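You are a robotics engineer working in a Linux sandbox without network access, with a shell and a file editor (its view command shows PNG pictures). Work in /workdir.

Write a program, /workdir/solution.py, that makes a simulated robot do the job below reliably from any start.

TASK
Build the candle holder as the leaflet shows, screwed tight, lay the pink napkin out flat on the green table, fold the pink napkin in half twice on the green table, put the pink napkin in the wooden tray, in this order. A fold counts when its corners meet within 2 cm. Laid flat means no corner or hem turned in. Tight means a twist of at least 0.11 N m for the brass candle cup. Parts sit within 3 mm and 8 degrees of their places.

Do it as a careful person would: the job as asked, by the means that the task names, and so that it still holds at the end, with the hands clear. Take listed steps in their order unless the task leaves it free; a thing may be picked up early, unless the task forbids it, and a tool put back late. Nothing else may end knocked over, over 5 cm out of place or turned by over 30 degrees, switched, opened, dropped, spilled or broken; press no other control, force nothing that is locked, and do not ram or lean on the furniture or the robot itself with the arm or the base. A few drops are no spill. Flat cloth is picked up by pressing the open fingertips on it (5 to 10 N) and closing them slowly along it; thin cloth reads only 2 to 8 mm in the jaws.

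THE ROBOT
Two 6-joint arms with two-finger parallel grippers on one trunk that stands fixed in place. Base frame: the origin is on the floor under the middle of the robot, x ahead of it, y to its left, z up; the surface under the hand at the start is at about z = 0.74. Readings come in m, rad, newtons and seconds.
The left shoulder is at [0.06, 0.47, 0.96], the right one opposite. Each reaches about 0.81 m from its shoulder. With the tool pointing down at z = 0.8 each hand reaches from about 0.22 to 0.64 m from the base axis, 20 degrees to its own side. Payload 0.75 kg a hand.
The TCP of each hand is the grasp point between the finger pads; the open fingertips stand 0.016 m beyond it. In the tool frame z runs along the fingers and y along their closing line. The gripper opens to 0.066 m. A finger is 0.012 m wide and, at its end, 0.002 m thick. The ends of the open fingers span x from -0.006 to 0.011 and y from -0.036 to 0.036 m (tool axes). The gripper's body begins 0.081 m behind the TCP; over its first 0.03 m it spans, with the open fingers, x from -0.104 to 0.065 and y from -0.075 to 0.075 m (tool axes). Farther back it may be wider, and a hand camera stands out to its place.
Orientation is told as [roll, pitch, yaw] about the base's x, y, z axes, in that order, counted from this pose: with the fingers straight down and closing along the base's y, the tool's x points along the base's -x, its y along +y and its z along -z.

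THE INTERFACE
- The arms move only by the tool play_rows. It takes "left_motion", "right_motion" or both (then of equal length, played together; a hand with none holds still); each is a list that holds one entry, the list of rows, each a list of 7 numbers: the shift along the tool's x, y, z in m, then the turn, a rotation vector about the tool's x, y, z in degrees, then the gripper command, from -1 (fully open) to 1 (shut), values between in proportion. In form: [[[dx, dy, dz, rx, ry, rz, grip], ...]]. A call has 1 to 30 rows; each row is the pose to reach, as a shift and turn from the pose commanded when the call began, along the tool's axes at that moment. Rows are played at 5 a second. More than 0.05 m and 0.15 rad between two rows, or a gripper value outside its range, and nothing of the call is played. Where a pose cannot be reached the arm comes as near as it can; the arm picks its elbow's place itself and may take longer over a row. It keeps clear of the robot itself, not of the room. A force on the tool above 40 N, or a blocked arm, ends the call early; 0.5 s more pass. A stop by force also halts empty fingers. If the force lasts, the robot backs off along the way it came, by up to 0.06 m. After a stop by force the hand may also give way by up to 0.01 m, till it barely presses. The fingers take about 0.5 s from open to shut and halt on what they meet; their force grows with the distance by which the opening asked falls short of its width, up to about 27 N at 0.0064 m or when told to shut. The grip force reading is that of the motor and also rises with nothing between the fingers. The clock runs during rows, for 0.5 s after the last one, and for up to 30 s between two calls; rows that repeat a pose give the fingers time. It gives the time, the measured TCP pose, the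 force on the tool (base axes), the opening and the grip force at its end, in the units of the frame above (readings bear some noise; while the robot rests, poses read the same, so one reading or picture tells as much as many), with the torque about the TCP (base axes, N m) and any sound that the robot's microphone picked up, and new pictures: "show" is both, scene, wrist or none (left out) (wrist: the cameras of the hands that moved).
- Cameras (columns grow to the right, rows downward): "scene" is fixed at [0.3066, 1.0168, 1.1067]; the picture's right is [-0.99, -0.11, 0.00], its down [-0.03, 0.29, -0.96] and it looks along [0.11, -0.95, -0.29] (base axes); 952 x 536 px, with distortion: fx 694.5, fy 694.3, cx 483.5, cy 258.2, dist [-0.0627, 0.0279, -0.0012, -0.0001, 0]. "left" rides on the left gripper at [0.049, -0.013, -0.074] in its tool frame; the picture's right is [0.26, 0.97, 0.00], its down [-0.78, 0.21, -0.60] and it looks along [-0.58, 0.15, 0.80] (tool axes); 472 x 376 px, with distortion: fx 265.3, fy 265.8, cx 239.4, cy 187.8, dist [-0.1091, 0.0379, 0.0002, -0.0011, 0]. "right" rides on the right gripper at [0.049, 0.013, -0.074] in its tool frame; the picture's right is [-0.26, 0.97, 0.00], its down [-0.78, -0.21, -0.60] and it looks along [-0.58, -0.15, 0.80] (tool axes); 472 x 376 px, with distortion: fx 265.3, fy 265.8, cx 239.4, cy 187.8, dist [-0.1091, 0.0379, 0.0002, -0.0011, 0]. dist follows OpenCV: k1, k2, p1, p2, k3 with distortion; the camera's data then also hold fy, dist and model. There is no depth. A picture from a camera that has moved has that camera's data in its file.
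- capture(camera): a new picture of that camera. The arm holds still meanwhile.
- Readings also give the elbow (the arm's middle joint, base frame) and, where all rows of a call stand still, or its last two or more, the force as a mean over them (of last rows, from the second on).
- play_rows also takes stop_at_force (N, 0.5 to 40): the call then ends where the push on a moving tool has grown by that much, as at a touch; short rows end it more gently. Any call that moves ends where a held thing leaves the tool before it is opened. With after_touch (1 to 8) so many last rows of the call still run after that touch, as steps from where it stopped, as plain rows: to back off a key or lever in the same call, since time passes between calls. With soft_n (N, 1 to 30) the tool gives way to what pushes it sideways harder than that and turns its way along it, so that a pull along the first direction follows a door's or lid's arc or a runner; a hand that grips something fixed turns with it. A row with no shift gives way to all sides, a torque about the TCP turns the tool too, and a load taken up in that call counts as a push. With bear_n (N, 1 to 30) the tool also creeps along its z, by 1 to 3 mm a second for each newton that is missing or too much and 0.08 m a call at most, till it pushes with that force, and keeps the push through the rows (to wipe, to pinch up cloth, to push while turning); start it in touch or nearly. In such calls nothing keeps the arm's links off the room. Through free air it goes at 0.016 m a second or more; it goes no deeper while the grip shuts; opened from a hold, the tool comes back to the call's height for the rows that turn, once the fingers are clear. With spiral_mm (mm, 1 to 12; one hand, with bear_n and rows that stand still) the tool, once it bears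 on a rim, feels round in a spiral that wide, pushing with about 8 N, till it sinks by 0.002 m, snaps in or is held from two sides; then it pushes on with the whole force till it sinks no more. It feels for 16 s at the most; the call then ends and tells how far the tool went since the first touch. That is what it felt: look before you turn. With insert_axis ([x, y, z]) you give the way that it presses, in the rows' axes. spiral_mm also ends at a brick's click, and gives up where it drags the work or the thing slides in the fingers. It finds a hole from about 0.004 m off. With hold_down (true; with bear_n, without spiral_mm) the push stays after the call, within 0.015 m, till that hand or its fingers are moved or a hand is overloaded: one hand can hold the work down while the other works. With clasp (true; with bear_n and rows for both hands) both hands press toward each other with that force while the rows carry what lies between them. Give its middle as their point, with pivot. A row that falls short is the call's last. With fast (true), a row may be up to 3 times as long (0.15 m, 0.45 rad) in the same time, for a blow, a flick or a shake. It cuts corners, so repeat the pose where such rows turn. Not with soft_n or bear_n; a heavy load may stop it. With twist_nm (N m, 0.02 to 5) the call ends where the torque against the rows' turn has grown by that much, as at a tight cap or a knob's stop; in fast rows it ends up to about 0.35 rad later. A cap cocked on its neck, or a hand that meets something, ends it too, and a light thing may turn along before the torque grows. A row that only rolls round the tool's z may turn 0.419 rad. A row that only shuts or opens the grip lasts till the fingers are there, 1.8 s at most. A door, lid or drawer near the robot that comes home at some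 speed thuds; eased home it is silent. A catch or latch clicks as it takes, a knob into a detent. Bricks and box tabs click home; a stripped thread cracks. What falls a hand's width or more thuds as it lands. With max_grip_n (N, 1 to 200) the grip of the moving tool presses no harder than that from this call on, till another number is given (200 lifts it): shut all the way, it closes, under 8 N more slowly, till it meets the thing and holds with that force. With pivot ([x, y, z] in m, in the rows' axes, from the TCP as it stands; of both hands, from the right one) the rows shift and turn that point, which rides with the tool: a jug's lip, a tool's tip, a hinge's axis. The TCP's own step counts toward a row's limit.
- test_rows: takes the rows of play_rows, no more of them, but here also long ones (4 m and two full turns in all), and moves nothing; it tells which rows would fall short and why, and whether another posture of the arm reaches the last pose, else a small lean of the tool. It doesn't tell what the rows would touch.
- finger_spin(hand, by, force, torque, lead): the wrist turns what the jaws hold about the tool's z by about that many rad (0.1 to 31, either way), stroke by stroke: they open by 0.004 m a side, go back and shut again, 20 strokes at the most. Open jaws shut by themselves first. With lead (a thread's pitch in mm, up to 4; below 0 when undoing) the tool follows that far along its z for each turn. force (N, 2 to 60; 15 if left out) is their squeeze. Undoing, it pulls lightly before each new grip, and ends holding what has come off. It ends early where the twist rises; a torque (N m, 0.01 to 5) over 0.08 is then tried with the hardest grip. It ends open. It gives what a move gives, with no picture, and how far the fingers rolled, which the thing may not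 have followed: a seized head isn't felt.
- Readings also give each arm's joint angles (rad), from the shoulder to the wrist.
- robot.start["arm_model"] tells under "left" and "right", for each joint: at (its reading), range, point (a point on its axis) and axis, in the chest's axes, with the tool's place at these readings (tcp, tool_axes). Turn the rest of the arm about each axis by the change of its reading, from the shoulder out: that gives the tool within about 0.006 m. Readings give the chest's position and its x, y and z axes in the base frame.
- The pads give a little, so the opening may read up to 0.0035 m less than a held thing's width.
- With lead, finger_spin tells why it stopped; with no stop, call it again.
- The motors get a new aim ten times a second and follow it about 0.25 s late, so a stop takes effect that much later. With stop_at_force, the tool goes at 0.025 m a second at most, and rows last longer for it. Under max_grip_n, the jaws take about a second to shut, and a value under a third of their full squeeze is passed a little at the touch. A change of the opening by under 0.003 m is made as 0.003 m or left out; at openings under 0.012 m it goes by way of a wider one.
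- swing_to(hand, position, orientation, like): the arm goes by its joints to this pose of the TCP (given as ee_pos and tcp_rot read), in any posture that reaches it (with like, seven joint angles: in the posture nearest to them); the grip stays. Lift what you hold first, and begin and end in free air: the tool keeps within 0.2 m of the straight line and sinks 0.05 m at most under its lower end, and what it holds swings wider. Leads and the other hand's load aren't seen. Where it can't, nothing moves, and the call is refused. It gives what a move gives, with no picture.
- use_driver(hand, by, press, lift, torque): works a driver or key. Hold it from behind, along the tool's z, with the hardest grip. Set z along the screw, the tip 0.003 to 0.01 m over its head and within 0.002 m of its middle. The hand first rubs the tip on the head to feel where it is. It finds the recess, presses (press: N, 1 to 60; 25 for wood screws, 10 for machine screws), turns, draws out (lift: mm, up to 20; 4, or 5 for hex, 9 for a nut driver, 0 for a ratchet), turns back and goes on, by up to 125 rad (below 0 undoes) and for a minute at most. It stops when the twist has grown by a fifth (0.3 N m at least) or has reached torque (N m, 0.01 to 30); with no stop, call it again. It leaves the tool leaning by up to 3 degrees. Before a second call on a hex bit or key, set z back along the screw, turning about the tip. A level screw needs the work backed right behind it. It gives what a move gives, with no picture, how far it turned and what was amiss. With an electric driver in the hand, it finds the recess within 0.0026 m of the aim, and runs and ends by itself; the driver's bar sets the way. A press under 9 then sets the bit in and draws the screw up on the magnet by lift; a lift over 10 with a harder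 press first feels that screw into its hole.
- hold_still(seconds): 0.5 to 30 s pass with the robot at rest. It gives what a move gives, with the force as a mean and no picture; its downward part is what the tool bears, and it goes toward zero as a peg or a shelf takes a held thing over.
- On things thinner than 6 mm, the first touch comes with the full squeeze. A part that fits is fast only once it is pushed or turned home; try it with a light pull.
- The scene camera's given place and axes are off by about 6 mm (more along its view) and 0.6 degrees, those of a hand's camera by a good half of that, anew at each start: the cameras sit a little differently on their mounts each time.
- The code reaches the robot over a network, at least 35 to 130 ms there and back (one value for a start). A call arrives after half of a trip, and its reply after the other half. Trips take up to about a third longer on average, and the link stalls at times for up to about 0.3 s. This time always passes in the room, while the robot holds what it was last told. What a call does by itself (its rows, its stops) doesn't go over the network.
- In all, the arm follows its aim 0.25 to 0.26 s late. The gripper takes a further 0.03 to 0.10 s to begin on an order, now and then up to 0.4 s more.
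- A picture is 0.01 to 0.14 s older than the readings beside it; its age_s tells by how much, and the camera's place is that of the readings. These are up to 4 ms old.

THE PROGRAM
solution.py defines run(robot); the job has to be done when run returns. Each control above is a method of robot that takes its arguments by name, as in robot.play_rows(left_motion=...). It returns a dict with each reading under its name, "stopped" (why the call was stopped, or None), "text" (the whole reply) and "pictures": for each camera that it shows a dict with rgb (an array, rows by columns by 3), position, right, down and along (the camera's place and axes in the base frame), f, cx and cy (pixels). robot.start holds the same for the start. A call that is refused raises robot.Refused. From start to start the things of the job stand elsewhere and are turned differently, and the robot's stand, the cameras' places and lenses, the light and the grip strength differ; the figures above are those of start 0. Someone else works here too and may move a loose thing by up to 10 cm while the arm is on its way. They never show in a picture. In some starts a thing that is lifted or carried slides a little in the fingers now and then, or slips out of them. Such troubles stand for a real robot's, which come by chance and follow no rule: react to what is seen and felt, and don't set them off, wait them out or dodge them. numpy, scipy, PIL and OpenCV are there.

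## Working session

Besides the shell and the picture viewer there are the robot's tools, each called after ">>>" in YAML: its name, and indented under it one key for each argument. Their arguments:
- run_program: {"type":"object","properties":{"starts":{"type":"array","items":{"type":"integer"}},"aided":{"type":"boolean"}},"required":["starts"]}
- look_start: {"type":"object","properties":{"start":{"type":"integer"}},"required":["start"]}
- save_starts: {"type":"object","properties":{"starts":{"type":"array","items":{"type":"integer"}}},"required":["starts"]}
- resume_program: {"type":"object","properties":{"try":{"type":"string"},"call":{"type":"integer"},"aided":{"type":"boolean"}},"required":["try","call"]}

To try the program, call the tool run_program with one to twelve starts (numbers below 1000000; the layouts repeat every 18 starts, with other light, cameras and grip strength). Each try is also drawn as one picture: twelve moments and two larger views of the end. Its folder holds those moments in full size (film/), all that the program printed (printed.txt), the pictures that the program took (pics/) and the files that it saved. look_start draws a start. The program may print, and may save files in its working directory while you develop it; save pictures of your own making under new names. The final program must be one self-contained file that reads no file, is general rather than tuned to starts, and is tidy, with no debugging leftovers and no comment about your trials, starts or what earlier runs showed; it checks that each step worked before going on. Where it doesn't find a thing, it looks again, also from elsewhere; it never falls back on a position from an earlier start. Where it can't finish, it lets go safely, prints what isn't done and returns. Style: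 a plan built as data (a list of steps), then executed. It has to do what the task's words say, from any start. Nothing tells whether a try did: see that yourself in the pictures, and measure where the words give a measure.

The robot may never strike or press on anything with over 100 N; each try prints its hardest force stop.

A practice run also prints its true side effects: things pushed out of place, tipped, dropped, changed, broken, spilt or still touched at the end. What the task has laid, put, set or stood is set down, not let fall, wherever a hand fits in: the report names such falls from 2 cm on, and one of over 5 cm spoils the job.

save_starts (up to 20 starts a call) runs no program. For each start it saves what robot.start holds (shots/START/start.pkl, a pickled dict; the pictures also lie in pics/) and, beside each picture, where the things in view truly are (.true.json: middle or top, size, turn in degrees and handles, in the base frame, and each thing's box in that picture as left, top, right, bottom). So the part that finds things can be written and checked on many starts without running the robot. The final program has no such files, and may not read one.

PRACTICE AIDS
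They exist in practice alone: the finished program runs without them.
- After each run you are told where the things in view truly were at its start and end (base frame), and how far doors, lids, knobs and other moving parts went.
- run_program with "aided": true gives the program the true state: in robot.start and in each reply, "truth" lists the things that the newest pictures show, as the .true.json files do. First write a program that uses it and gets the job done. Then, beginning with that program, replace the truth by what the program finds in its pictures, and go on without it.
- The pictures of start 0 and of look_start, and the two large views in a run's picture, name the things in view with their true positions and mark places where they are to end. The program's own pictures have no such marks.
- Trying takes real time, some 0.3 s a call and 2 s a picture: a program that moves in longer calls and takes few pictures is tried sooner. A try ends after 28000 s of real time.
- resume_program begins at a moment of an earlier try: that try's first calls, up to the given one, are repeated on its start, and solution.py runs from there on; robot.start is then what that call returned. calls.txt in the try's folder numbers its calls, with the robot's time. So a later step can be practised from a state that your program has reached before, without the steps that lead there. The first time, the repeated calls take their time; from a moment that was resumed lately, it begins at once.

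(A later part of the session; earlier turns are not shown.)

>>> run_program:
  starts: [0,2,3,4,6,8,10,11,12,13,15,17]
  aided: true

```text
start 0: the program crashed; ended at 309 s after 257 calls; force stops 0; side effects: ch cup is still touched; picture: runs/038_start0/film.png
truly, at the start (base frame, m): birch foot middle [0.34, 0.11, 0.769], turned 27.0 degrees; teal leaf collar middle [0.314, 0.32, 0.746], turned -104.0 degrees; red berry ring middle [0.574, 0.222, 0.746], turned -105.0 degrees; brass drip dish middle [0.546, 0.342, 0.745], turned 35.0 degrees; short red candle middle [0.521, 0.132, 0.777], turned -77.0 degrees; brass candle cup middle [0.457, 0.314, 0.755], turned -61.0 degrees; pink napkin middle [0.392, -0.111, 0.756], its own corners [[0.423, -0.071, 0.741], [0.474, -0.135, 0.748], [0.366, -0.219, 0.741], [0.285, -0.035, 0.742]], 33% lying open; green table top [0.555, -0.05, 0.74], turned -90.0 degrees; wooden tray top [0.403, -0.402, 0.745], turned -85.0 degrees; wooden tray middle [0.403, -0.402, 0.754], turned -85.0 degrees
truly, at the end (base frame, m): birch foot middle [0.421, 0.222, 0.769], turned 43.0 degrees; teal leaf collar middle [0.422, 0.222, 0.77], turned -106.0 degrees; red berry ring middle [0.422, 0.222, 0.782], turned -134.0 degrees; brass drip dish middle [0.421, 0.222, 0.793], turned 14.0 degrees; short red candle middle [0.521, 0.132, 0.777], turned -77.0 degrees; brass candle cup middle [0.557, 0.29, 0.863], turned -3.0 degrees; pink napkin middle [0.392, -0.111, 0.756], its own corners [[0.423, -0.071, 0.741], [0.474, -0.135, 0.748], [0.366, -0.219, 0.741], [0.285, -0.035, 0.742]], 33% lying open; wooden tray top [0.403, -0.402, 0.745], turned -85.0 degrees; candle holder leaflet middle [0.746, 0.178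, 0.873], turned -94.0 degrees; wooden tray middle [0.403, -0.402, 0.754], turned -85.0 degrees; twine roll middle [0.385, -0.65, 0.759], turned -90.0 degrees; brown mailer left inner wall middle [0.36, -0.756, 0.741], turned to -0.0 degrees (shut 90.0, open 0.0)
truly, parts that move: brown mailer left inner wall turns from 90 (shut) to 0 (open) degrees: -0 at the start, -0 to -0 on the way, -0 at the end
ne 88, in _run_code
  File "solution.py", line 2284, in run
    dev_execute(robot,room,b,f,plan,4800)
    ~~~~~~~~~~~^^^^^^^^^^^^^^^^^^^^^^^^^^
  File "solution.py", line 2272, in dev_execute
    try: left=execute(plan)
              ~~~~~~~^^^^^^
  File "solution.py", line 2134, in execute
    step.action()
    ~~~~~~~~~~~^^
  File "solution.py", line 2268, in go
    dev_save(robot,room,b,f); act()
                              ~~~^^
  File "solution.py", line 1550, in screw_cup
    self.enter(CUP, FOOT.height)
    ~~~~~~~~~~^^^^^^^^^^^^^^^^^^
  File "solution.py", line 1474, in enter
    self.take(part)
    ~~~~~~~~~^^^^^^
  File "solution.py", line 1300, in take
    pose, seen = self.sight(part), self.room.places[part]
                 ~~~~~~~~~~^^^^^^
  File "solution.py", line 1250, in sight
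    self.stand_up(part, found, axis)
    ~~~~~~~~~~~~~^^^^^^^^^^^^^^^^^^^
  File "solution.py", line 1337, in stand_up
    self.put_aside()
    ~~~~~~~~~~~~~~^^
  File "solution.py", line 1423, in put_aside
    self.put(self.spots_near(self.held))
    ~~~~~~~~^^^^^^^^^^^^^^^^^^^^^^^^^^^^
  File "solution.py", line 1409, in put
    self.bring(xy, 0.012, yaw)
    ~~~~~~~~~~^^^^^^^^^^^^^^^^
  File "solution.py", line 1388, in bring
    self.body.travel({arm: self.holding(xy, height, yaw)}, speed=0.15)
    ~~~~~~~~~~~~~~~~^^^^^^^^^^^^^^^^^^^^^^^^^^^^^^^^^^^^^^^^^^^^^^^^^^
  File "solution.py", line 497, in travel
    return self.follow({arm: [arm.glide(starts[arm], goals[arm], (k + 1) / count) for k in range(count)]
           ~~~~~~~~~~~^^^^^^^^^^^^^^^^^^^^^^^^^^^^^^^^^^^^^^^^^^^^^^^^^^^^^^^^^^^^^^^^^^^^^^^^^^^^^^^^^^
                        for arm in goals}, **options)
                        ^^^^^^^^^^^^^^^^^^^^^^^^^^^^^
  File "solution.py", line 467, in follow
    stopped = self.play(halved(rows), **options)
  File "solution.py", line 448, in play
    stopped = self.take(self.robot.play_rows(**motions, **options))["stopped"]
                        ~~~~~~~~~~~~~~~~~~~~^^^^^^^^^^^^^^^^^^^^^^
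  File "solution.py", line 2164, in call
    r=getattr(s._r,name)(**kw); s.n+=1; s._t(r); s.time=r.get('t',s.time)
           ~~~~~~~~~~~~^^
Refused: row 24 steps farther than a row can; nothing moved

start 2: the program ran to its end; ended at 1484 s after 1344 calls; force stops 0; side effects: none; picture: runs/038_start2/film.png
truly, at the start (base frame, m): birch foot middle [0.494, 0.38, 0.769], turned -92.0 degrees; teal leaf collar middle [0.328, 0.376, 0.746], turned 147.0 degrees; red berry ring middle [0.496, 0.157, 0.746], turned -157.0 degrees; brass drip dish middle [0.332, 0.208, 0.745], turned -169.0 degrees; short red candle middle [0.576, 0.413, 0.777], turned 138.0 degrees; brass candle cup middle [0.549, 0.519, 0.755], turned 139.0 degrees; pink napkin middle [0.437, 0.021, 0.758], its own corners [[0.461, 0.062, 0.741], [0.519, 0.013, 0.741], [0.425, -0.079, 0.741], [0.335, 0.081, 0.742]], 30% lying open; green table top [0.555, 0.05, 0.74], turned -90.0 degrees; wooden tray top [0.39, -0.316, 0.745], turned -90.0 degrees; candle holder leaflet middle [0.77, 0.264, 0.873], turned -85.0 degrees; wooden tray middle [0.39, -0.316, 0.754], turned -90.0 degrees
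truly, at the end (base frame, m): birch foot middle [0.463, 0.473, 0.769], turned -80.0 degrees; teal leaf collar middle [0.464, 0.473, 0.77], turned 165.0 degrees; red berry ring middle [0.463, 0.474, 0.782], turned -131.0 degrees; brass drip dish middle [0.462, 0.474, 0.793], turned -124.0 degrees; short red candle middle [0.576, 0.413, 0.777], turned 138.0 degrees; brass candle cup middle [0.549, 0.519, 0.755], turned 139.0 degrees; pink napkin middle [0.437, 0.021, 0.758], its own corners [[0.461, 0.062, 0.741], [0.519, 0.013, 0.741], [0.425, -0.079, 0.741], [0.335, 0.081, 0.742]], 30% lying open; green table top [0.555, 0.05, 0.74], turned -90.0 degrees; wooden tray top [0.39, -0.316, 0.745], turned -90.0 degrees; wooden tray middle [0.39, -0.316, 0.754], turned -90.0 degrees; twine roll middle [0.385, -0.55, 0.759], turned -90.0 degrees; brown mailer left inner wall middle [0.36, -0.656, 0.741], turned to -0.0 degrees (shut 90.0, open 0.0); brown mailer left wall top middle [0.36, -0.685, 0.741], turned to -0.0 degrees (shut 90.0, open 0.0); brown mailer left outer wall middle [0.36, -0.715, 0.741], turned to -0.0 degrees (shut 90.0, open 0.0); brown mailer left front ear middle [0.283, -0.723, 0.741], turned to -0.0 degrees (shut 90.0, open 0.0); brown mailer left back ear middle [0.437, -0.723, 0.741], turned to 0.0 degrees (shut 90.0, open 0.0)
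truly, parts that move: brown mailer left inner wall turns from 90 (shut) to 0 (open) degrees: -0 at the start, -0 to -0 on the way, -0 at the end; brown mailer left wall top turns from 90 (shut) to 0 (open) degrees: -0 at the start, -0 to -0 on the way, -0 at the end; brown mailer left outer wall turns from 90 (shut) to 0 (open) degrees: -0 at the start, -0 to -0 on the way, -0 at the end; brown mailer left back ear turns from 90 (shut) to 0 (open) degrees: 0 at the start, 0 to 0 on the way, 0 at the end; brown mailer left front ear turns from 90 (shut) to 0 (open) degrees: -0 at the start, -0 to -0 on the way, -0 at the end; brown mailer left lid wing turns from 90 (shut) to 0 (open) degrees: 0 at the start, 0 to 0 on the way, 0 at the end
screw the candle cup tight: the candle cup is not where it was seen
screw the candle cup tight: the candle cup is not where it was seen
screw the candle cup tight: the candle cup is not where it was seen
screw the candle cup tight: the candle cup is not where it was seen
screw the candle cup tight: the candle cup is not where it was seen
screw the candle cup tight: the candle cup is not where it was seen
screw the candle cup tight: the candle cup is not where it was seen
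screw the candle cup tight: the candle cup is not where it was seen
left: ['screw the candle cup tight'] rt 2090

start 3: the program ran to its end; ended at 1120 s after 709 calls; force stops 1, the hardest at 40 N; side effects: none; picture: runs/038_start3/film.png
truly, at the start (base frame, m): birch foot middle [0.587, 0.34, 0.769], turned -2.0 degrees; teal leaf collar middle [0.454, 0.228, 0.746], turned -114.0 degrees; red berry ring middle [0.567, 0.087, 0.746], turned 49.0 degrees; brass drip dish middle [0.445, 0.102, 0.745], turned -145.0 degrees; short red candle middle [0.449, 0.388, 0.777], turned -85.0 degrees; brass candle cup middle [0.457, 0.333, 0.755], turned 110.0 degrees; pink napkin middle [0.46, -0.018, 0.759], its own corners [[0.499, -0.012, 0.741], [0.526, -0.081, 0.753], [0.409, -0.156, 0.741], [0.419, 0.048, 0.741]], 28% lying open; green table top [0.605, -0.05, 0.74], turned -90.0 degrees; wooden tray top [0.429, -0.394, 0.745], turned -101.0 degrees; wooden tray middle [0.429, -0.394, 0.754], turned -101.0 degrees
truly, at the end (base frame, m): birch foot middle [0.354, 0.375, 0.769], turned -5.0 degrees; teal leaf collar middle [0.354, 0.374, 0.77], turned -101.0 degrees; red berry ring middle [0.354, 0.374, 0.782], turned 79.0 degrees; brass drip dish middle [0.354, 0.374, 0.793], turned -122.0 degrees; short red candle middle [0.354, 0.375, 0.839], turned -99.0 degrees; brass candle cup middle [0.354, 0.375, 0.805], turned 164.0 degrees; pink napkin middle [0.453, -0.015, 0.744], its own corners [[0.588, 0.092, 0.741], [0.615, -0.149, 0.741], [0.302, -0.149, 0.753], [0.309, 0.068, 0.742]], 80% lying open; green table top [0.605, -0.05, 0.74], turned -90.0 degrees; wooden tray top [0.429, -0.394, 0.745], turned -101.0 degrees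; wooden tray middle [0.429, -0.394, 0.754], turned -101.0 degrees; twine roll middle [0.435, -0.65, 0.759], turned -90.0 degrees; brown mailer left inner wall middle [0.41, -0.756, 0.741], turned to -0.0 degrees (shut 90.0, open 0.0)
truly, parts that move: brown mailer left inner wall turns from 90 (shut) to 0 (open) degrees: -0 at the start, -0 to -0 on the way, -0 at the end; light switch rocker turns from -7 (shut) to 7 (open) degrees: 7 at the start, 7 to 7 on the way, 7 at the end
stand the candle in its cup: the candle has shifted in the fingers
stand the candle in its cup: the candle has shifted in the fingers
stand the candle in its cup: the candle has shifted in the fingers
lay the napkin out flat: the fingers have not got the napkin
lay the napkin out flat: the fingers have not got the napkin
lay the napkin out flat: the fingers have not got the napkin
lay the napkin out flat: the fingers have not got the napkin
lay the napkin out flat: the fingers have not got the napkin
lay the napkin out flat: the fingers have not got the napkin
lay the napkin out flat: the fingers have not got the napkin
lay the napkin out flat: the fingers have not got the napkin
left: ['lay the napkin out flat'] rt 2448

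start 4: the program crashed; ended at 317 s after 262 calls; force stops 0; side effects: none; picture: runs/038_start4/film.png
truly, at the start (base frame, m): birch foot middle [0.448, 0.24, 0.769], turned 80.0 degrees; teal leaf collar middle [0.333, 0.472, 0.746], turned 74.0 degrees; red berry ring middle [0.464, 0.46, 0.746], turned 24.0 degrees; brass drip dish middle [0.306, 0.241, 0.745], turned 159.0 degrees; short red candle middle [0.473, 0.379, 0.777], turned -174.0 degrees; brass candle cup middle [0.539, 0.205, 0.755], turned -31.0 degrees; pink napkin middle [0.377, 0.057, 0.755], its own corners [[0.406, 0.096, 0.741], [0.459, 0.038, 0.744], [0.405, -0.079, 0.741], [0.29, 0.142, 0.741]], 33% lying open; green table top [0.555, 0.05, 0.74], turned -90.0 degrees; wooden tray top [0.514, -0.271, 0.745], turned -104.0 degrees; wooden tray middle [0.514, -0.271, 0.754], turned -104.0 degrees; candle holder leaflet middle [0.766, 0.241, 0.873], turned -82.0 degrees
truly, at the end (base frame, m): birch foot middle [0.561, 0.52, 0.769], turned 120.0 degrees; teal leaf collar middle [0.561, 0.52, 0.77], turned 148.0 degrees; red berry ring middle [0.561, 0.519, 0.782], turned 34.0 degrees; brass drip dish middle [0.561, 0.52, 0.793], turned -142.0 degrees; short red candle middle [0.473, 0.379, 0.777], turned -174.0 degrees; brass candle cup middle [0.561, 0.52, 0.808], turned -109.0 degrees; pink napkin middle [0.377, 0.057, 0.755], its own corners [[0.406, 0.096, 0.741], [0.459, 0.038, 0.744], [0.405, -0.079, 0.741], [0.29, 0.142, 0.741]], 33% lying open; green table top [0.555, 0.05, 0.74], turned -90.0 degrees; wooden tray top [0.514, -0.271, 0.745], turned -104.0 degrees; twine roll middle [0.385, -0.55, 0.759], turned -90.0 degrees; candle holder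 leaflet middle [0.766, 0.241, 0.873], turned -82.0 degrees; brown mailer left inner wall middle [0.36, -0.656, 0.741], turned to -0.0 degrees (shut 90.0, open 0.0); wooden tray middle [0.514, -0.271, 0.754], turned -104.0 degrees; brown mailer left wall top middle [0.36, -0.685, 0.741], turned to -0.0 degrees (shut 90.0, open 0.0); brown mailer left outer wall middle [0.36, -0.715, 0.741], turned to -0.0 degrees (shut 90.0, open 0.0); brown mailer left front ear middle [0.283, -0.723, 0.741], turned to -0.0 degrees (shut 90.0, open 0.0)
truly, parts that move: brown mailer left inner wall turns from 90 (shut) to 0 (open) degrees: -0 at the start, -0 to -0 on the way, -0 at the end; brown mailer left wall top turns from 90 (shut) to 0 (open) degrees: -0 at the start, -0 to -0 on the way, -0 at the end; brown mailer left outer wall turns from 90 (shut) to 0 (open) degrees: -0 at the start, -0 to -0 on the way, -0 at the end; brown mailer left back ear turns from 90 (shut) to 0 (open) degrees: 0 at the start, 0 to 0 on the way, 0 at the end; brown mailer left lid wing turns from 90 (shut) to 0 (open) degrees: 0 at the start, 0 to 0 on the way, 0 at the end; light switch rocker turns from -7 (shut) to 7 (open) degrees: 7 at the start, 7 to 7 on the way, 7 at the end; brown mailer left front ear turns from 90 (shut) to 0 (open) degrees: -0 at the start, -0 to -0 on the way, -0 at the end
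the stud: the leaf collar has slipped out
screw the candle cup tight: the candle cup has left the stud
Traceback (most recent call last):
  File "solution.py", line 2284, in run
    dev_execute(robot,room,b,f,plan,4800)
    ~~~~~~~~~~~^^^^^^^^^^^^^^^^^^^^^^^^^^
  File "solution.py", line 2272, in dev_execute
    try: left=execute(plan)
              ~~~~~~~^^^^^^
  File "solution.py", line 2133, in execute
    mend()
    ~~~~^^
  File "solution.py", line 1596, in recover
    self.look_at_holder()
    ~~~~~~~~~~~~~~~~~~~^^
  File "solution.py", line 1458, in look_at_holder
    if not self.find_stud([part for part in self.room.built if not part.profile][-1]):
           ~~~~~~~~~~~~~~^^^^^^^^^^^^^^^^^^^^^^^^^^^^^^^^^^^^^^^^^^^^^^^^^^^^^^^^^^^^
  File "solution.py", line 1440, in find_stud
    self.fly(self.over(xy, max(0.105, base + part.height + 0.02), attitude(arm.bearing(xy) + math.pi / 2)), grip=-1)
    ~~~~~~~~^^^^^^^^^^^^^^^^^^^^^^^^^^^^^^^^^^^^^^^^^^^^^^^^^^^^^^^^^^^^^^^^^^^^^^^^^^^^^^^^^^^^^^^^^^^^^^^^^^^^^^^^
  File "solution.py", line 1191, in fly
    self.body.travel({self.arm: raised(pose, max(0, TABLE_Z + height + TIP - pose[0][2]))}, **options)
    ~~~~~~~~~~~~~~~~^^^^^^^^^^^^^^^^^^^^^^^^^^^^^^^^^^^^^^^^^^^^^^^^^^^^^^^^^^^^^^^^^^^^^^^^^^^^^^^^^^
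  File "solution.py", line 497, in travel
    return self.follow({arm: [arm.glide(starts[arm], goals[arm], (k + 1) / count) for k in range(count)]
           ~~~~~~~~~~~^^^^^^^^^^^^^^^^^^^^^^^^^^^^^^^^^^^^^^^^^^^^^^^^^^^^^^^^^^^^^^^^^^^^^^^^^^^^^^^^^^
  File "solution.py", line 467, in follow
    stopped = self.play(halved(rows), **options)
  File "solution.py", line 448, in play
    stopped = self.take(self.robot.play_rows(**motions, **options))["stopped"]
                        ~~~~~~~~~~~~~~~~~~~~^^^^^^^^^^^^^^^^^^^^^^
  File "solution.py", line 2164, in call
    r=getattr(s._r,name)(**kw); s.n+=1; s._t(r); s.time=r.get('t',s.time)
Refused: row 25 steps farther than a row can; nothing moved

start 6: the program ran to its end; ended at 827 s after 604 calls; force stops 0; side effects: none; picture: runs/038_start6/film.png
truly, at the start (base frame, m): birch foot middle [0.39, 0.253, 0.769], turned -79.0 degrees; teal leaf collar middle [0.25, 0.284, 0.746], turned -81.0 degrees; red berry ring middle [0.466, 0.056, 0.746], turned 14.0 degrees; brass drip dish middle [0.333, 0.105, 0.745], turned -177.0 degrees; short red candle middle [0.484, 0.171, 0.777], turned -26.0 degrees; brass candle cup middle [0.436, 0.392, 0.755], turned 123.0 degrees; pink napkin middle [0.427, -0.026, 0.758], its own corners [[0.476, 0.001, 0.74], [0.49, -0.053, 0.752], [0.463, -0.104, 0.752], [0.35, 0.053, 0.741]], 27% lying open; green table top [0.505, -0.05, 0.74], turned -90.0 degrees; wooden tray top [0.431, -0.39, 0.745], turned -91.0 degrees; candle holder leaflet middle [0.677, 0.095, 0.873], turned -74.0 degrees; wooden tray middle [0.431, -0.39, 0.754], turned -91.0 degrees
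truly, at the end (base frame, m): birch foot middle [0.34, 0.388, 0.769], turned -70.0 degrees; teal leaf collar middle [0.34, 0.388, 0.77], turned -110.0 degrees; red berry ring middle [0.341, 0.388, 0.782], turned 52.0 degrees; brass drip dish middle [0.34, 0.388, 0.793], turned -150.0 degrees; short red candle middle [0.34, 0.388, 0.839], turned 31.0 degrees; brass candle cup middle [0.34, 0.388, 0.805], turned 73.0 degrees; pink napkin middle [0.375, -0.062, 0.746], its own corners [[0.424, 0.007, 0.741], [0.567, -0.104, 0.742], [0.388, -0.223, 0.742], [0.244, 0.026, 0.743]], 60% lying open; green table top [0.505, -0.05, 0.74], turned -90.0 degrees; wooden tray top [0.431, -0.39, 0.745], turned -91.0 degrees; wooden tray middle [0.431, -0.39, 0.754], turned -91.0 degrees; twine roll middle [0.335, -0.65, 0.759], turned -90.0 degrees; brown mailer left inner wall middle [0.31, -0.756, 0.741], turned to -0.0 degrees (shut 90.0, open 0.0)
truly, parts that move: light switch rocker turns from -7 (shut) to 7 (open) degrees: 7 at the start, 7 to 7 on the way, 7 at the end; brown mailer left inner wall turns from 90 (shut) to 0 (open) degrees: -0 at the start, -0 to -0 on the way, -0 at the end
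stand the candle in its cup: the candle has shifted in the fingers
stand the candle in its cup: the candle has shifted in the fingers
stand the candle in its cup: the candle has shifted in the fingers
stand the candle in its cup: the candle has shifted in the fingers
lay the napkin out flat: the fingers have not got the napkin
lay the napkin out flat: the fingers have not got the napkin
lay the napkin out flat: the fingers have not got the napkin
lay the napkin out flat: the fingers have not got the napkin
lay the napkin out flat: the fingers have not got the napkin
lay the napkin out flat: the fingers have not got the napkin
lay the napkin out flat: the fingers have not got the napkin
lay the napkin out flat: the fingers have not got the napkin
left: ['lay the napkin out flat'] rt 1722

start 8: the program ran to its end; ended at 1165 s after 738 calls; force stops 0; side effects: none; picture: runs/038_start8/film.png
truly, at the start (base frame, m): birch foot middle [0.457, 0.055, 0.769], turned -153.0 degrees; teal leaf collar middle [0.311, 0.305, 0.746], turned -101.0 degrees; red berry ring middle [0.562, 0.299, 0.746], turned 172.0 degrees; brass drip dish middle [0.446, 0.27, 0.745], turned -42.0 degrees; short red candle middle [0.33, 0.073, 0.777], turned 80.0 degrees; brass candle cup middle [0.35, 0.183, 0.755], turned 28.0 degrees; pink napkin middle [0.396, -0.125, 0.755], its own corners [[0.437, -0.086, 0.741], [0.496, -0.144, 0.756], [0.392, -0.232, 0.741], [0.307, -0.022, 0.741]], 36% lying open; green table top [0.555, -0.1, 0.74], turned -90.0 degrees; wooden tray top [0.446, -0.436, 0.745], turned -89.0 degrees; wooden tray middle [0.446, -0.436, 0.754], turned -89.0 degrees
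truly, at the end (base frame, m): birch foot middle [0.435, 0.34, 0.769], turned 58.0 degrees; teal leaf collar middle [0.434, 0.34, 0.77], turned 97.0 degrees; red berry ring middle [0.434, 0.34, 0.782], turned -1.0 degrees; brass drip dish middle [0.434, 0.34, 0.793], turned -157.0 degrees; short red candle middle [0.435, 0.339, 0.839], turned 116.0 degrees; brass candle cup middle [0.435, 0.34, 0.805], turned 164.0 degrees; pink napkin middle [0.43, -0.438, 0.753], its own corners [[0.502, -0.354, 0.746], [0.483, -0.342, 0.747], [0.481, -0.354, 0.764], [0.464, -0.384, 0.748]], 26% lying open; green table top [0.555, -0.1, 0.74], turned -90.0 degrees; wooden tray top [0.446, -0.436, 0.745], turned -89.0 degrees; wooden tray middle [0.446, -0.436, 0.754], turned -89.0 degrees; twine roll middle [0.385, -0.7, 0.759], turned -90.0 degrees
truly, parts that move: light switch rocker turns from -7 (shut) to 7 (open) degrees: 7 at the start, 7 to 7 on the way, 7 at the end; brown mailer left inner wall turns from 90 (shut) to 0 (open) degrees: -0 at the start, -0 to -0 on the way, -0 at the end; brown mailer left wall top turns from 90 (shut) to 0 (open) degrees: -0 at the start, -0 to -0 on the way, -0 at the end; brown mailer left outer wall turns from 90 (shut) to 0 (open) degrees: -0 at the start, -0 to -0 on the way, -0 at the end; brown mailer left back ear turns from 90 (shut) to 0 (open) degrees: 0 at the start, 0 to 0 on the way, 0 at the end; brown mailer left front ear turns from 90 (shut) to 0 (open) degrees: -0 at the start, -0 to -0 on the way, -0 at the end; brown mailer left lid wing turns from 90 (shut) to 0 (open) degrees: 0 at the start, 0 to 0 on the way, 0 at the end
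put the berry ring on the stud: the berry ring has moved
fold the napkin in half again: the quarters of the napkin do not meet
lay the napkin out flat: the fingers have not got the napkin
lay the napkin out flat: the fingers have not got the napkin
lay the napkin out flat: the fingers have not got the napkin
left: [] rt 2760

start 10: the program ran to its end; ended at 1287 s after 829 calls; force stops 1, the hardest at 49 N; side effects: none; picture: runs/038_start10/film.png
truly, at the start (base frame, m): birch foot middle [0.574, 0.315, 0.769], turned -164.0 degrees; teal leaf collar middle [0.431, 0.376, 0.746], turned 162.0 degrees; red berry ring middle [0.436, 0.103, 0.746], turned -8.0 degrees; brass drip dish middle [0.527, 0.15, 0.745], turned 38.0 degrees; short red candle middle [0.574, 0.402, 0.777], turned 102.0 degrees; brass candle cup middle [0.698, 0.291, 0.755], turned -62.0 degrees; pink napkin middle [0.468, -0.088, 0.756], its own corners [[0.503, -0.055, 0.741], [0.55, -0.125, 0.741], [0.458, -0.247, 0.741], [0.368, -0.022, 0.741]], 35% lying open; green table top [0.655, -0.05, 0.74], turned -90.0 degrees; wooden tray top [0.567, -0.385, 0.745], turned -102.0 degrees; wooden tray middle [0.567, -0.385, 0.754], turned -102.0 degrees
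truly, at the end (base frame, m): birch foot middle [0.477, 0.375, 0.769], turned 40.0 degrees; teal leaf collar middle [0.477, 0.374, 0.77], turned 4.0 degrees; red berry ring middle [0.477, 0.375, 0.782], turned -126.0 degrees; brass drip dish middle [0.477, 0.375, 0.793], turned -100.0 degrees; short red candle middle [0.477, 0.374, 0.839], turned 48.0 degrees; brass candle cup middle [0.477, 0.375, 0.805], turned 83.0 degrees; pink napkin middle [0.55, -0.377, 0.757], its own corners [[0.551, -0.237, 0.788], [0.535, -0.245, 0.786], [0.627, -0.377, 0.746], [0.57, -0.405, 0.746]], 27% lying open; green table top [0.655, -0.05, 0.74], turned -90.0 degrees; wooden tray top [0.566, -0.387, 0.745], turned -103.0 degrees; wooden tray middle [0.566, -0.387, 0.754], turned -103.0 degrees; twine roll middle [0.485, -0.65, 0.759], turned -90.0 degrees
truly, parts that move: brown mailer left inner wall turns from 90 (shut) to 0 (open) degrees: -0 at the start, -0 to -0 on the way, -0 at the end; light switch rocker turns from -7 (shut) to 7 (open) degrees: 7 at the start, 7 to 7 on the way, 7 at the end; brown mailer left wall top turns from 90 (shut) to 0 (open) degrees: -0 at the start, -0 to -0 on the way, -0 at the end; brown mailer left back ear turns from 90 (shut) to 0 (open) degrees: 0 at the start, 0 to 0 on the way, 0 at the end; brown mailer left outer wall turns from 90 (shut) to 0 (open) degrees: -0 at the start, -0 to -0 on the way, -0 at the end; brown mailer left lid wing turns from 90 (shut) to 0 (open) degrees: 0 at the start, 0 to 0 on the way, 0 at the end
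stand the candle in its cup: the candle has shifted in the fingers
stand the candle in its cup: the candle has shifted in the fingers
stand the candle in its cup: the candle has shifted in the fingers
fold the napkin in half again: the quarters of the napkin do not meet
lay the napkin out flat: the fingers have not got the napkin
lay the napkin out flat: the fingers have not got the napkin
lay the napkin out flat: the fingers have not got the napkin
lay the napkin out flat: the fingers have not got the napkin
left: [] rt 2924

start 11: the program ran to its end; ended at 1333 s after 774 calls; force stops 0; side effects: none; picture: runs/038_start11/film.png
truly, at the start (base frame, m): birch foot middle [0.439, 0.361, 0.769], turned 174.0 degrees; teal leaf collar middle [0.303, 0.368, 0.746], turned 88.0 degrees; red berry ring middle [0.379, 0.206, 0.746], turned 72.0 degrees; brass drip dish middle [0.559, 0.246, 0.745], turned 171.0 degrees; short red candle middle [0.303, 0.463, 0.777], turned 33.0 degrees; brass candle cup middle [0.573, 0.148, 0.755], turned 120.0 degrees; pink napkin middle [0.395, 0.024, 0.756], its own corners [[0.436, 0.031, 0.741], [0.473, -0.026, 0.748], [0.392, -0.087, 0.741], [0.309, 0.135, 0.741]], 31% lying open; green table top [0.555, 0.0, 0.74], turned -90.0 degrees; wooden tray top [0.422, -0.355, 0.745], turned -86.0 degrees; wooden tray middle [0.422, -0.355, 0.754], turned -86.0 degrees
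truly, at the end (base frame, m): birch foot middle [0.439, 0.361, 0.769], turned 174.0 degrees; teal leaf collar middle [0.303, 0.368, 0.746], turned 88.0 degrees; red berry ring middle [0.378, 0.207, 0.746], turned 74.0 degrees; brass drip dish middle [0.559, 0.246, 0.745], turned 171.0 degrees; short red candle middle [0.303, 0.463, 0.777], turned 33.0 degrees; brass candle cup middle [0.573, 0.148, 0.755], turned 120.0 degrees; pink napkin middle [0.421, -0.023, 0.742], its own corners [[0.601, 0.103, 0.741], [0.541, -0.197, 0.741], [0.232, -0.145, 0.741], [0.348, 0.112, 0.741]], 94% lying open; green table top [0.555, 0.0, 0.74], turned -90.0 degrees; wooden tray top [0.422, -0.36, 0.745], turned -86.0 degrees; wooden tray middle [0.422, -0.36, 0.754], turned -86.0 degrees; twine roll middle [0.385, -0.6, 0.759], turned -90.0 degrees; brown mailer left inner wall middle [0.36, -0.706, 0.741], turned to -0.0 degrees (shut 90.0, open 0.0); brown mailer left wall top middle [0.36, -0.735, 0.741], turned to -0.0 degrees (shut 90.0, open 0.0); brown mailer left outer wall middle [0.36, -0.765, 0.741], turned to -0.0 degrees (shut 90.0, open 0.0); brown mailer left front ear middle [0.283, -0.773, 0.741], turned to -0.0 degrees (shut 90.0, open 0.0)
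truly, parts that move: brown mailer left inner wall turns from 90 (shut) to 0 (open) degrees: -0 at the start, -0 to -0 on the way, -0 at the end; brown mailer left outer wall turns from 90 (shut) to 0 (open) degrees: -0 at the start, -0 to -0 on the way, -0 at the end; brown mailer left front ear turns from 90 (shut) to 0 (open) degrees: -0 at the start, -0 to -0 on the way, -0 at the end; brown mailer left back ear turns from 90 (shut) to 0 (open) degrees: 0 at the start, 0 to 0 on the way, 0 at the end; brown mailer left wall top turns from 90 (shut) to 0 (open) degrees: -0 at the start, -0 to -0 on the way, -0 at the end
fold the napkin in half again: the napkin lies out of reach for folding
lay the napkin out flat: the fingers have not got the napkin
lay the napkin out flat: the fingers have not got the napkin
lay the napkin out flat: the fingers have not got the napkin
lay the napkin out flat: the fingers have not got the napkin
lay the napkin out flat: the fingers have not got the napkin
fold the napkin in half: the halves of the napkin do not meet
lay the napkin out flat: the fingers have not got the napkin
lay the napkin out flat: the fingers have not got the napkin
  c /= stddev[:, None]
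  c /= stddev[None, :]
lay the napkin out flat: the fingers have not got the napkin
left: ['lay the napkin out flat'] rt 3561

start 12: the program ran to its end; ended at 1186 s after 732 calls; force stops 0; side effects: none; picture: runs/038_start12/film.png
truly, at the start (base frame, m): birch foot middle [0.391, 0.404, 0.769], turned 174.0 degrees; teal leaf collar middle [0.595, 0.418, 0.746], turned -109.0 degrees; red berry ring middle [0.554, 0.164, 0.746], turned -48.0 degrees; brass drip dish middle [0.466, 0.51, 0.745], turned -7.0 degrees; short red candle middle [0.305, 0.396, 0.777], turned -42.0 degrees; brass candle cup middle [0.479, 0.439, 0.755], turned -90.0 degrees; pink napkin middle [0.43, 0.069, 0.757], its own corners [[0.481, 0.059, 0.741], [0.511, 0.013, 0.747], [0.474, 0.011, 0.771], [0.35, 0.174, 0.744]], 30% lying open; green table top [0.555, 0.1, 0.74], turned -90.0 degrees; wooden tray top [0.467, -0.23, 0.745], turned -76.0 degrees; wooden tray middle [0.467, -0.23, 0.754], turned -76.0 degrees
truly, at the end (base frame, m): birch foot middle [0.337, 0.52, 0.769], turned -169.0 degrees; teal leaf collar middle [0.337, 0.52, 0.77], turned -106.0 degrees; red berry ring middle [0.337, 0.521, 0.782], turned -13.0 degrees; brass drip dish middle [0.337, 0.521, 0.793], turned -90.0 degrees; short red candle middle [0.337, 0.52, 0.839], turned -14.0 degrees; brass candle cup middle [0.337, 0.52, 0.805], turned -104.0 degrees; pink napkin middle [0.521, 0.174, 0.752], its own corners [[0.599, 0.102, 0.741], [0.54, 0.334, 0.751], [0.553, 0.329, 0.752], [0.48, 0.054, 0.741]], 26% lying open; wooden tray top [0.467, -0.23, 0.745], turned -76.0 degrees; twine roll middle [0.385, -0.5, 0.759], turned -90.0 degrees; brown mailer left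 inner wall middle [0.36, -0.606, 0.741], turned to -0.0 degrees (shut 90.0, open 0.0); brown mailer left wall top middle [0.36, -0.635, 0.741], turned to -0.0 degrees (shut 90.0, open 0.0); brown mailer left outer wall middle [0.36, -0.665, 0.741], turned to -0.0 degrees (shut 90.0, open 0.0); brown mailer left front ear middle [0.283, -0.673, 0.741], turned to -0.0 degrees (shut 90.0, open 0.0); wooden tray middle [0.467, -0.23, 0.754], turned -76.0 degrees; brown mailer left back ear middle [0.437, -0.673, 0.741], turned to 0.0 degrees (shut 90.0, open 0.0); brown mailer left lid wing middle [0.515, -0.684, 0.741], turned to 0.0 degrees (shut 90.0, open 0.0)
truly, parts that move: brown mailer left inner wall turns from 90 (shut) to 0 (open) degrees: -0 at the start, -0 to -0 on the way, -0 at the end; brown mailer left wall top turns from 90 (shut) to 0 (open) degrees: -0 at the start, -0 to -0 on the way, -0 at the end; brown mailer left outer wall turns from 90 (shut) to 0 (open) degrees: -0 at the start, -0 to -0 on the way, -0 at the end; brown mailer left front ear turns from 90 (shut) to 0 (open) degrees: -0 at the start, -0 to -0 on the way, -0 at the end; brown mailer left back ear turns from 90 (shut) to 0 (open) degrees: 0 at the start, 0 to 0 on the way, 0 at the end; brown mailer left lid wing turns from 90 (shut) to 0 (open) degrees: 0 at the start, 0 to 0 on the way, 0 at the end; light switch rocker turns from -7 (shut) to 7 (open) degrees: 7 at the start, 7 to 7 on the way, 7 at the end; brown mailer front wall turns from 90 (shut) to 0 (open) degrees: 0 at the start, 0 to 0 on the way, 0 at the end
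lay the napkin out flat: the fingers have not got the napkin
lay the napkin out flat: the fingers have not got the napkin
lay the napkin out flat: the fingers have not got the napkin
fold the napkin in half again: the quarters of the napkin do not meet
fold the napkin in half again: the quarters of the napkin do not meet
lay the napkin out flat: the fingers have not got the napkin
lay the napkin out flat: the fingers have not got the napkin
lay the napkin out flat: the fingers have not got the napkin
lay the napkin out flat: the fingers have not got the napkin
lay the napkin out flat: the fingers have not got the napkin
left: ['lay the napkin out flat'] rt 2867

start 13: the program crashed; ended at 1133 s after 728 calls; force stops 0; side effects: none; picture: runs/038_start13/film.png
truly, at the start (base frame, m): birch foot middle [0.528, 0.526, 0.769], turned -125.0 degrees; teal leaf collar middle [0.362, 0.512, 0.746], turned 64.0 degrees; red berry ring middle [0.465, 0.328, 0.746], turned 173.0 degrees; brass drip dish middle [0.369, 0.298, 0.745], turned 163.0 degrees; short red candle middle [0.575, 0.21, 0.777], turned -12.0 degrees; brass candle cup middle [0.598, 0.317, 0.755], turned -51.0 degrees; pink napkin middle [0.385, 0.081, 0.755], its own corners [[0.416, 0.125, 0.741], [0.468, 0.048, 0.741], [0.415, -0.065, 0.741], [0.269, 0.148, 0.741]], 36% lying open; green table top [0.555, 0.1, 0.74], turned -90.0 degrees; wooden tray top [0.528, -0.218, 0.745], turned -97.0 degrees; wooden tray middle [0.528, -0.218, 0.754], turned -97.0 degrees; candle holder leaflet middle [0.771, 0.312, 0.873], turned -94.0 degrees
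truly, at the end (base frame, m): birch foot middle [0.501, 0.509, 0.769], turned -137.0 degrees; teal leaf collar middle [0.501, 0.51, 0.77], turned 66.0 degrees; red berry ring middle [0.5, 0.509, 0.782], turned -173.0 degrees; brass drip dish middle [0.501, 0.509, 0.793], turned -172.0 degrees; short red candle middle [0.5, 0.509, 0.839], turned 25.0 degrees; brass candle cup middle [0.501, 0.509, 0.805], turned -7.0 degrees; pink napkin middle [0.386, 0.101, 0.742], its own corners [[0.53, -0.002, 0.742], [0.535, 0.268, 0.741], [0.219, 0.247, 0.741], [0.237, -0.07, 0.741]], 96% lying open; green table top [0.555, 0.1, 0.74], turned -90.0 degrees; wooden tray top [0.528, -0.218, 0.745], turned -97.0 degrees; wooden tray middle [0.528, -0.218, 0.754], turned -97.0 degrees
truly, parts that move: brown mailer left inner wall turns from 90 (shut) to 0 (open) degrees: -0 at the start, -0 to -0 on the way, -0 at the end; brown mailer left wall top turns from 90 (shut) to 0 (open) degrees: -0 at the start, -0 to -0 on the way, -0 at the end; brown mailer left outer wall turns from 90 (shut) to 0 (open) degrees: -0 at the start, -0 to -0 on the way, -0 at the end; brown mailer left front ear turns from 90 (shut) to 0 (open) degrees: -0 at the start, -0 to -0 on the way, -0 at the end; brown mailer left back ear turns from 90 (shut) to 0 (open) degrees: 0 at the start, 0 to 0 on the way, 0 at the end; brown mailer left lid wing turns from 90 (shut) to 0 (open) degrees: 0 at the start, 0 to 0 on the way, 0 at the end; light switch rocker turns from -7 (shut) to 7 (open) degrees: 7 at the start, 7 to 7 on the way, 7 at the end
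put the leaf collar on the stud: the leaf collar has moved
lay the napkin out flat: the fingers have not got the napkin
fold the napkin in half again: the quarters of the napkin do not meet
lay the napkin out flat: the fingers have not got the napkin
lay the napkin out flat: the fingers have not got the napkin
lay the napkin out flat: the fingers have not got the napkin
lay the napkin out flat: the fingers have not got the napkin
Traceback (most recent call last):
  File "solution.py", line 2284, in run
    dev_execute(robot,room,b,f,plan,4800)
    ~~~~~~~~~~~^^^^^^^^^^^^^^^^^^^^^^^^^^
  File "solution.py", line 2272, in dev_execute
    try: left=execute(plan)
              ~~~~~~~^^^^^^
  File "solution.py", line 2134, in execute
    step.action()
    ~~~~~~~~~~~^^
  File "solution.py", line 2268, in go
    dev_save(robot,room,b,f); act()
                              ~~~^^
  File "solution.py", line 1997, in lay_flat
    self.square_up()
    ~~~~~~~~~~~~~~^^
  File "solution.py", line 1975, in square_up
    return self.drag(*poses)
           ~~~~~~~~~^^^^^^^^
  File "solution.py", line 1881, in drag
    self.come_down(start, 0, 2.5)
    ~~~~~~~~~~~~~~^^^^^^^^^^^^^^^
  File "solution.py", line 1845, in come_down
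    body.move({arm: [raised(pose, 0.007)] for arm, pose in poses.items()}, speed=0.05)
    ~~~~~~~~~^^^^^^^^^^^^^^^^^^^^^^^^^^^^^^^^^^^^^^^^^^^^^^^^^^^^^^^^^^^^^^^^^^^^^^^^^
  File "solution.py", line 487, in move
    return self.follow({arm: own + own[-1:] * rest for arm, own in poses.items()}, **options)
           ~~~~~~~~~~~^^^^^^^^^^^^^^^^^^^^^^^^^^^^^^^^^^^^^^^^^^^^^^^^^^^^^^^^^^^^^^^^^^^^^^^
  File "solution.py", line 467, in follow
    stopped = self.play(halved(rows), **options)
  File "solution.py", line 448, in play
    stopped = self.take(self.robot.play_rows(**motions, **options))["stopped"]
                        ~~~~~~~~~~~~~~~~~~~~^^^^^^^^^^^^^^^^^^^^^^
  File "solution.py", line 2164, in call
    r=getattr(s._r,name)(**kw); s.n+=1; s._t(r); s.time=r.get('t',s.time)
Refused: row 1 steps farther than a row can; nothing moved

start 15: the program ran to its end; ended at 1166 s after 711 calls; force stops 0; side effects: none; picture: runs/038_start15/film.png
truly, at the start (base frame, m): birch foot middle [0.543, 0.26, 0.769], turned -11.0 degrees; teal leaf collar middle [0.507, 0.468, 0.746], turned -109.0 degrees; red berry ring middle [0.634, 0.433, 0.746], turned 33.0 degrees; brass drip dish middle [0.431, 0.215, 0.745], turned -141.0 degrees; short red candle middle [0.424, 0.308, 0.777], turned 31.0 degrees; brass candle cup middle [0.656, 0.228, 0.755], turned 114.0 degrees; pink napkin middle [0.522, 0.051, 0.76], its own corners [[0.564, 0.078, 0.74], [0.61, 0.03, 0.758], [0.578, 0.013, 0.758], [0.402, 0.091, 0.741]], 27% lying open; green table top [0.605, 0.05, 0.74], turned -90.0 degrees; wooden tray top [0.515, -0.295, 0.745], turned -88.0 degrees
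truly, at the end (base frame, m): birch foot middle [0.351, 0.491, 0.769], turned 17.0 degrees; teal leaf collar middle [0.352, 0.492, 0.77], turned -105.0 degrees; red berry ring middle [0.352, 0.491, 0.782], turned 51.0 degrees; brass drip dish middle [0.351, 0.491, 0.793], turned -102.0 degrees; short red candle middle [0.351, 0.491, 0.839], turned 49.0 degrees; brass candle cup middle [0.351, 0.491, 0.805], turned 120.0 degrees; pink napkin middle [0.446, 0.013, 0.742], its own corners [[0.287, 0.168, 0.744], [0.612, 0.166, 0.744], [0.599, -0.155, 0.744], [0.291, -0.139, 0.741]], 95% lying open; green table top [0.605, 0.05, 0.74], turned -90.0 degrees; wooden tray top [0.515, -0.295, 0.745], turned -88.0 degrees; twine roll middle [0.435, -0.55, 0.759], turned -90.0 degrees; wooden tray middle [0.515, -0.295, 0.754], turned -88.0 degrees; brown mailer left inner wall middle [0.41, -0.656, 0.741], turned to -0.0 degrees (shut 90.0, open 0.0); brown mailer left wall top middle [0.41, -0.685, 0.741], turned to -0.0 degrees (shut 90.0, open 0.0); brown mailer left front ear middle [0.334, -0.723, 0.741], turned to -0.0 degrees (shut 90.0, open 0.0); brown mailer left outer wall middle [0.41, -0.715, 0.741], turned to -0.0 degrees (shut 90.0, open 0.0)
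truly, parts that move: brown mailer left inner wall turns from 90 (shut) to 0 (open) degrees: -0 at the start, -0 to -0 on the way, -0 at the end; brown mailer left wall top turns from 90 (shut) to 0 (open) degrees: -0 at the start, -0 to -0 on the way, -0 at the end; brown mailer left outer wall turns from 90 (shut) to 0 (open) degrees: -0 at the start, -0 to -0 on the way, -0 at the end; brown mailer left front ear turns from 90 (shut) to 0 (open) degrees: -0 at the start, -0 to -0 on the way, -0 at the end; brown mailer left back ear turns from 90 (shut) to 0 (open) degrees: 0 at the start, 0 to 0 on the way, 0 at the end; light switch rocker turns from -7 (shut) to 7 (open) degrees: 7 at the start, 7 to 7 on the way, 7 at the end
put the leaf collar on the stud: the leaf collar has moved
lay the napkin out flat: the fingers have not got the napkin
lay the napkin out flat: the fingers have not got the napkin
lay the napkin out flat: the fingers have not got the napkin
lay the napkin out flat: the fingers have not got the napkin
lay the napkin out flat: the fingers have not got the napkin
lay the napkin out flat: the fingers have not got the napkin
lay the napkin out flat: the fingers have not got the napkin
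lay the napkin out flat: the fingers have not got the napkin
left: ['lay the napkin out flat'] rt 2833

start 17: the program ran to its end; ended at 1438 s after 911 calls; force stops 0; side effects: none; picture: runs/038_start17/film.png
truly, at the start (base frame, m): birch foot middle [0.334, 0.289, 0.769], turned -1.0 degrees; teal leaf collar middle [0.487, 0.332, 0.746], turned 11.0 degrees; red berry ring middle [0.294, 0.409, 0.746], turned 64.0 degrees; brass drip dish middle [0.235, 0.15, 0.745], turned 19.0 degrees; short red candle middle [0.409, 0.168, 0.777], turned 89.0 degrees; brass candle cup middle [0.475, 0.11, 0.755], turned 158.0 degrees; pink napkin middle [0.349, 0.013, 0.755], its own corners [[0.394, 0.051, 0.74], [0.443, -0.022, 0.741], [0.331, -0.071, 0.741], [0.281, 0.114, 0.741]], 34% lying open; green table top [0.505, 0.0, 0.74], turned -90.0 degrees; wooden tray top [0.395, -0.352, 0.745], turned -88.0 degrees; candle holder leaflet middle [0.719, 0.246, 0.873], turned -90.0 degrees; wooden tray middle [0.395, -0.352, 0.754], turned -88.0 degrees
truly, at the end (base frame, m): birch foot middle [0.399, 0.434, 0.769], turned 25.0 degrees; teal leaf collar middle [0.399, 0.433, 0.77], turned 18.0 degrees; red berry ring middle [0.4, 0.434, 0.782], turned 48.0 degrees; brass drip dish middle [0.4, 0.435, 0.793], turned -28.0 degrees; short red candle middle [0.4, 0.434, 0.839], turned 108.0 degrees; brass candle cup middle [0.399, 0.434, 0.805], turned 168.0 degrees; pink napkin middle [0.416, 0.004, 0.743], its own corners [[0.576, -0.149, 0.75], [0.261, -0.15, 0.75], [0.257, 0.146, 0.741], [0.538, 0.146, 0.747]], 87% lying open; green table top [0.505, 0.0, 0.74], turned -90.0 degrees; wooden tray top [0.395, -0.352, 0.745],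 turned -88.0 degrees; wooden tray middle [0.395, -0.352, 0.754], turned -88.0 degrees; twine roll middle [0.335, -0.6, 0.759], turned -90.0 degrees; brown mailer left inner wall middle [0.31, -0.706, 0.741], turned to -0.0 degrees (shut 90.0, open 0.0); brown mailer left wall top middle [0.31, -0.735, 0.741], turned to -0.0 degrees (shut 90.0, open 0.0); brown mailer left outer wall middle [0.31, -0.765, 0.741], turned to -0.0 degrees (shut 90.0, open 0.0)
truly, parts that move: brown mailer left inner wall turns from 90 (shut) to 0 (open) degrees: -0 at the start, -0 to -0 on the way, -0 at the end; brown mailer left wall top turns from 90 (shut) to 0 (open) degrees: -0 at the start, -0 to -0 on the way, -0 at the end; brown mailer left outer wall turns from 90 (shut) to 0 (open) degrees: -0 at the start, -0 to -0 on the way, -0 at the end; brown mailer left back ear turns from 90 (shut) to 0 (open) degrees: 0 at the start, 0 to 0 on the way, 0 at the end; light switch rocker turns from -7 (shut) to 7 (open) degrees: 7 at the start, 7 to 7 on the way, 7 at the end; brown mailer left front ear turns from 90 (shut) to 0 (open) degrees: -0 at the start, -0 to -0 on the way, -0 at the end
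lay the napkin out flat: the fingers have not got the napkin
lay the napkin out flat: the fingers have not got the napkin
  c /= stddev[:, None]
  c /= stddev[None, :]
fold the napkin in half again: the quarters of the napkin do not meet
lay the napkin out flat: the fingers have not got the napkin
lay the napkin out flat: the fingers have not got the napkin
fold the napkin in half again: the quarters of the napkin do not meet
lay the napkin out flat: the fingers have not got the napkin
lay the napkin out flat: the fingers have not got the napkin
lay the napkin out flat: the fingers have not got the napkin
lay the napkin out flat: the fingers have not got the napkin
left: ['lay the napkin out flat'] rt 3479
```

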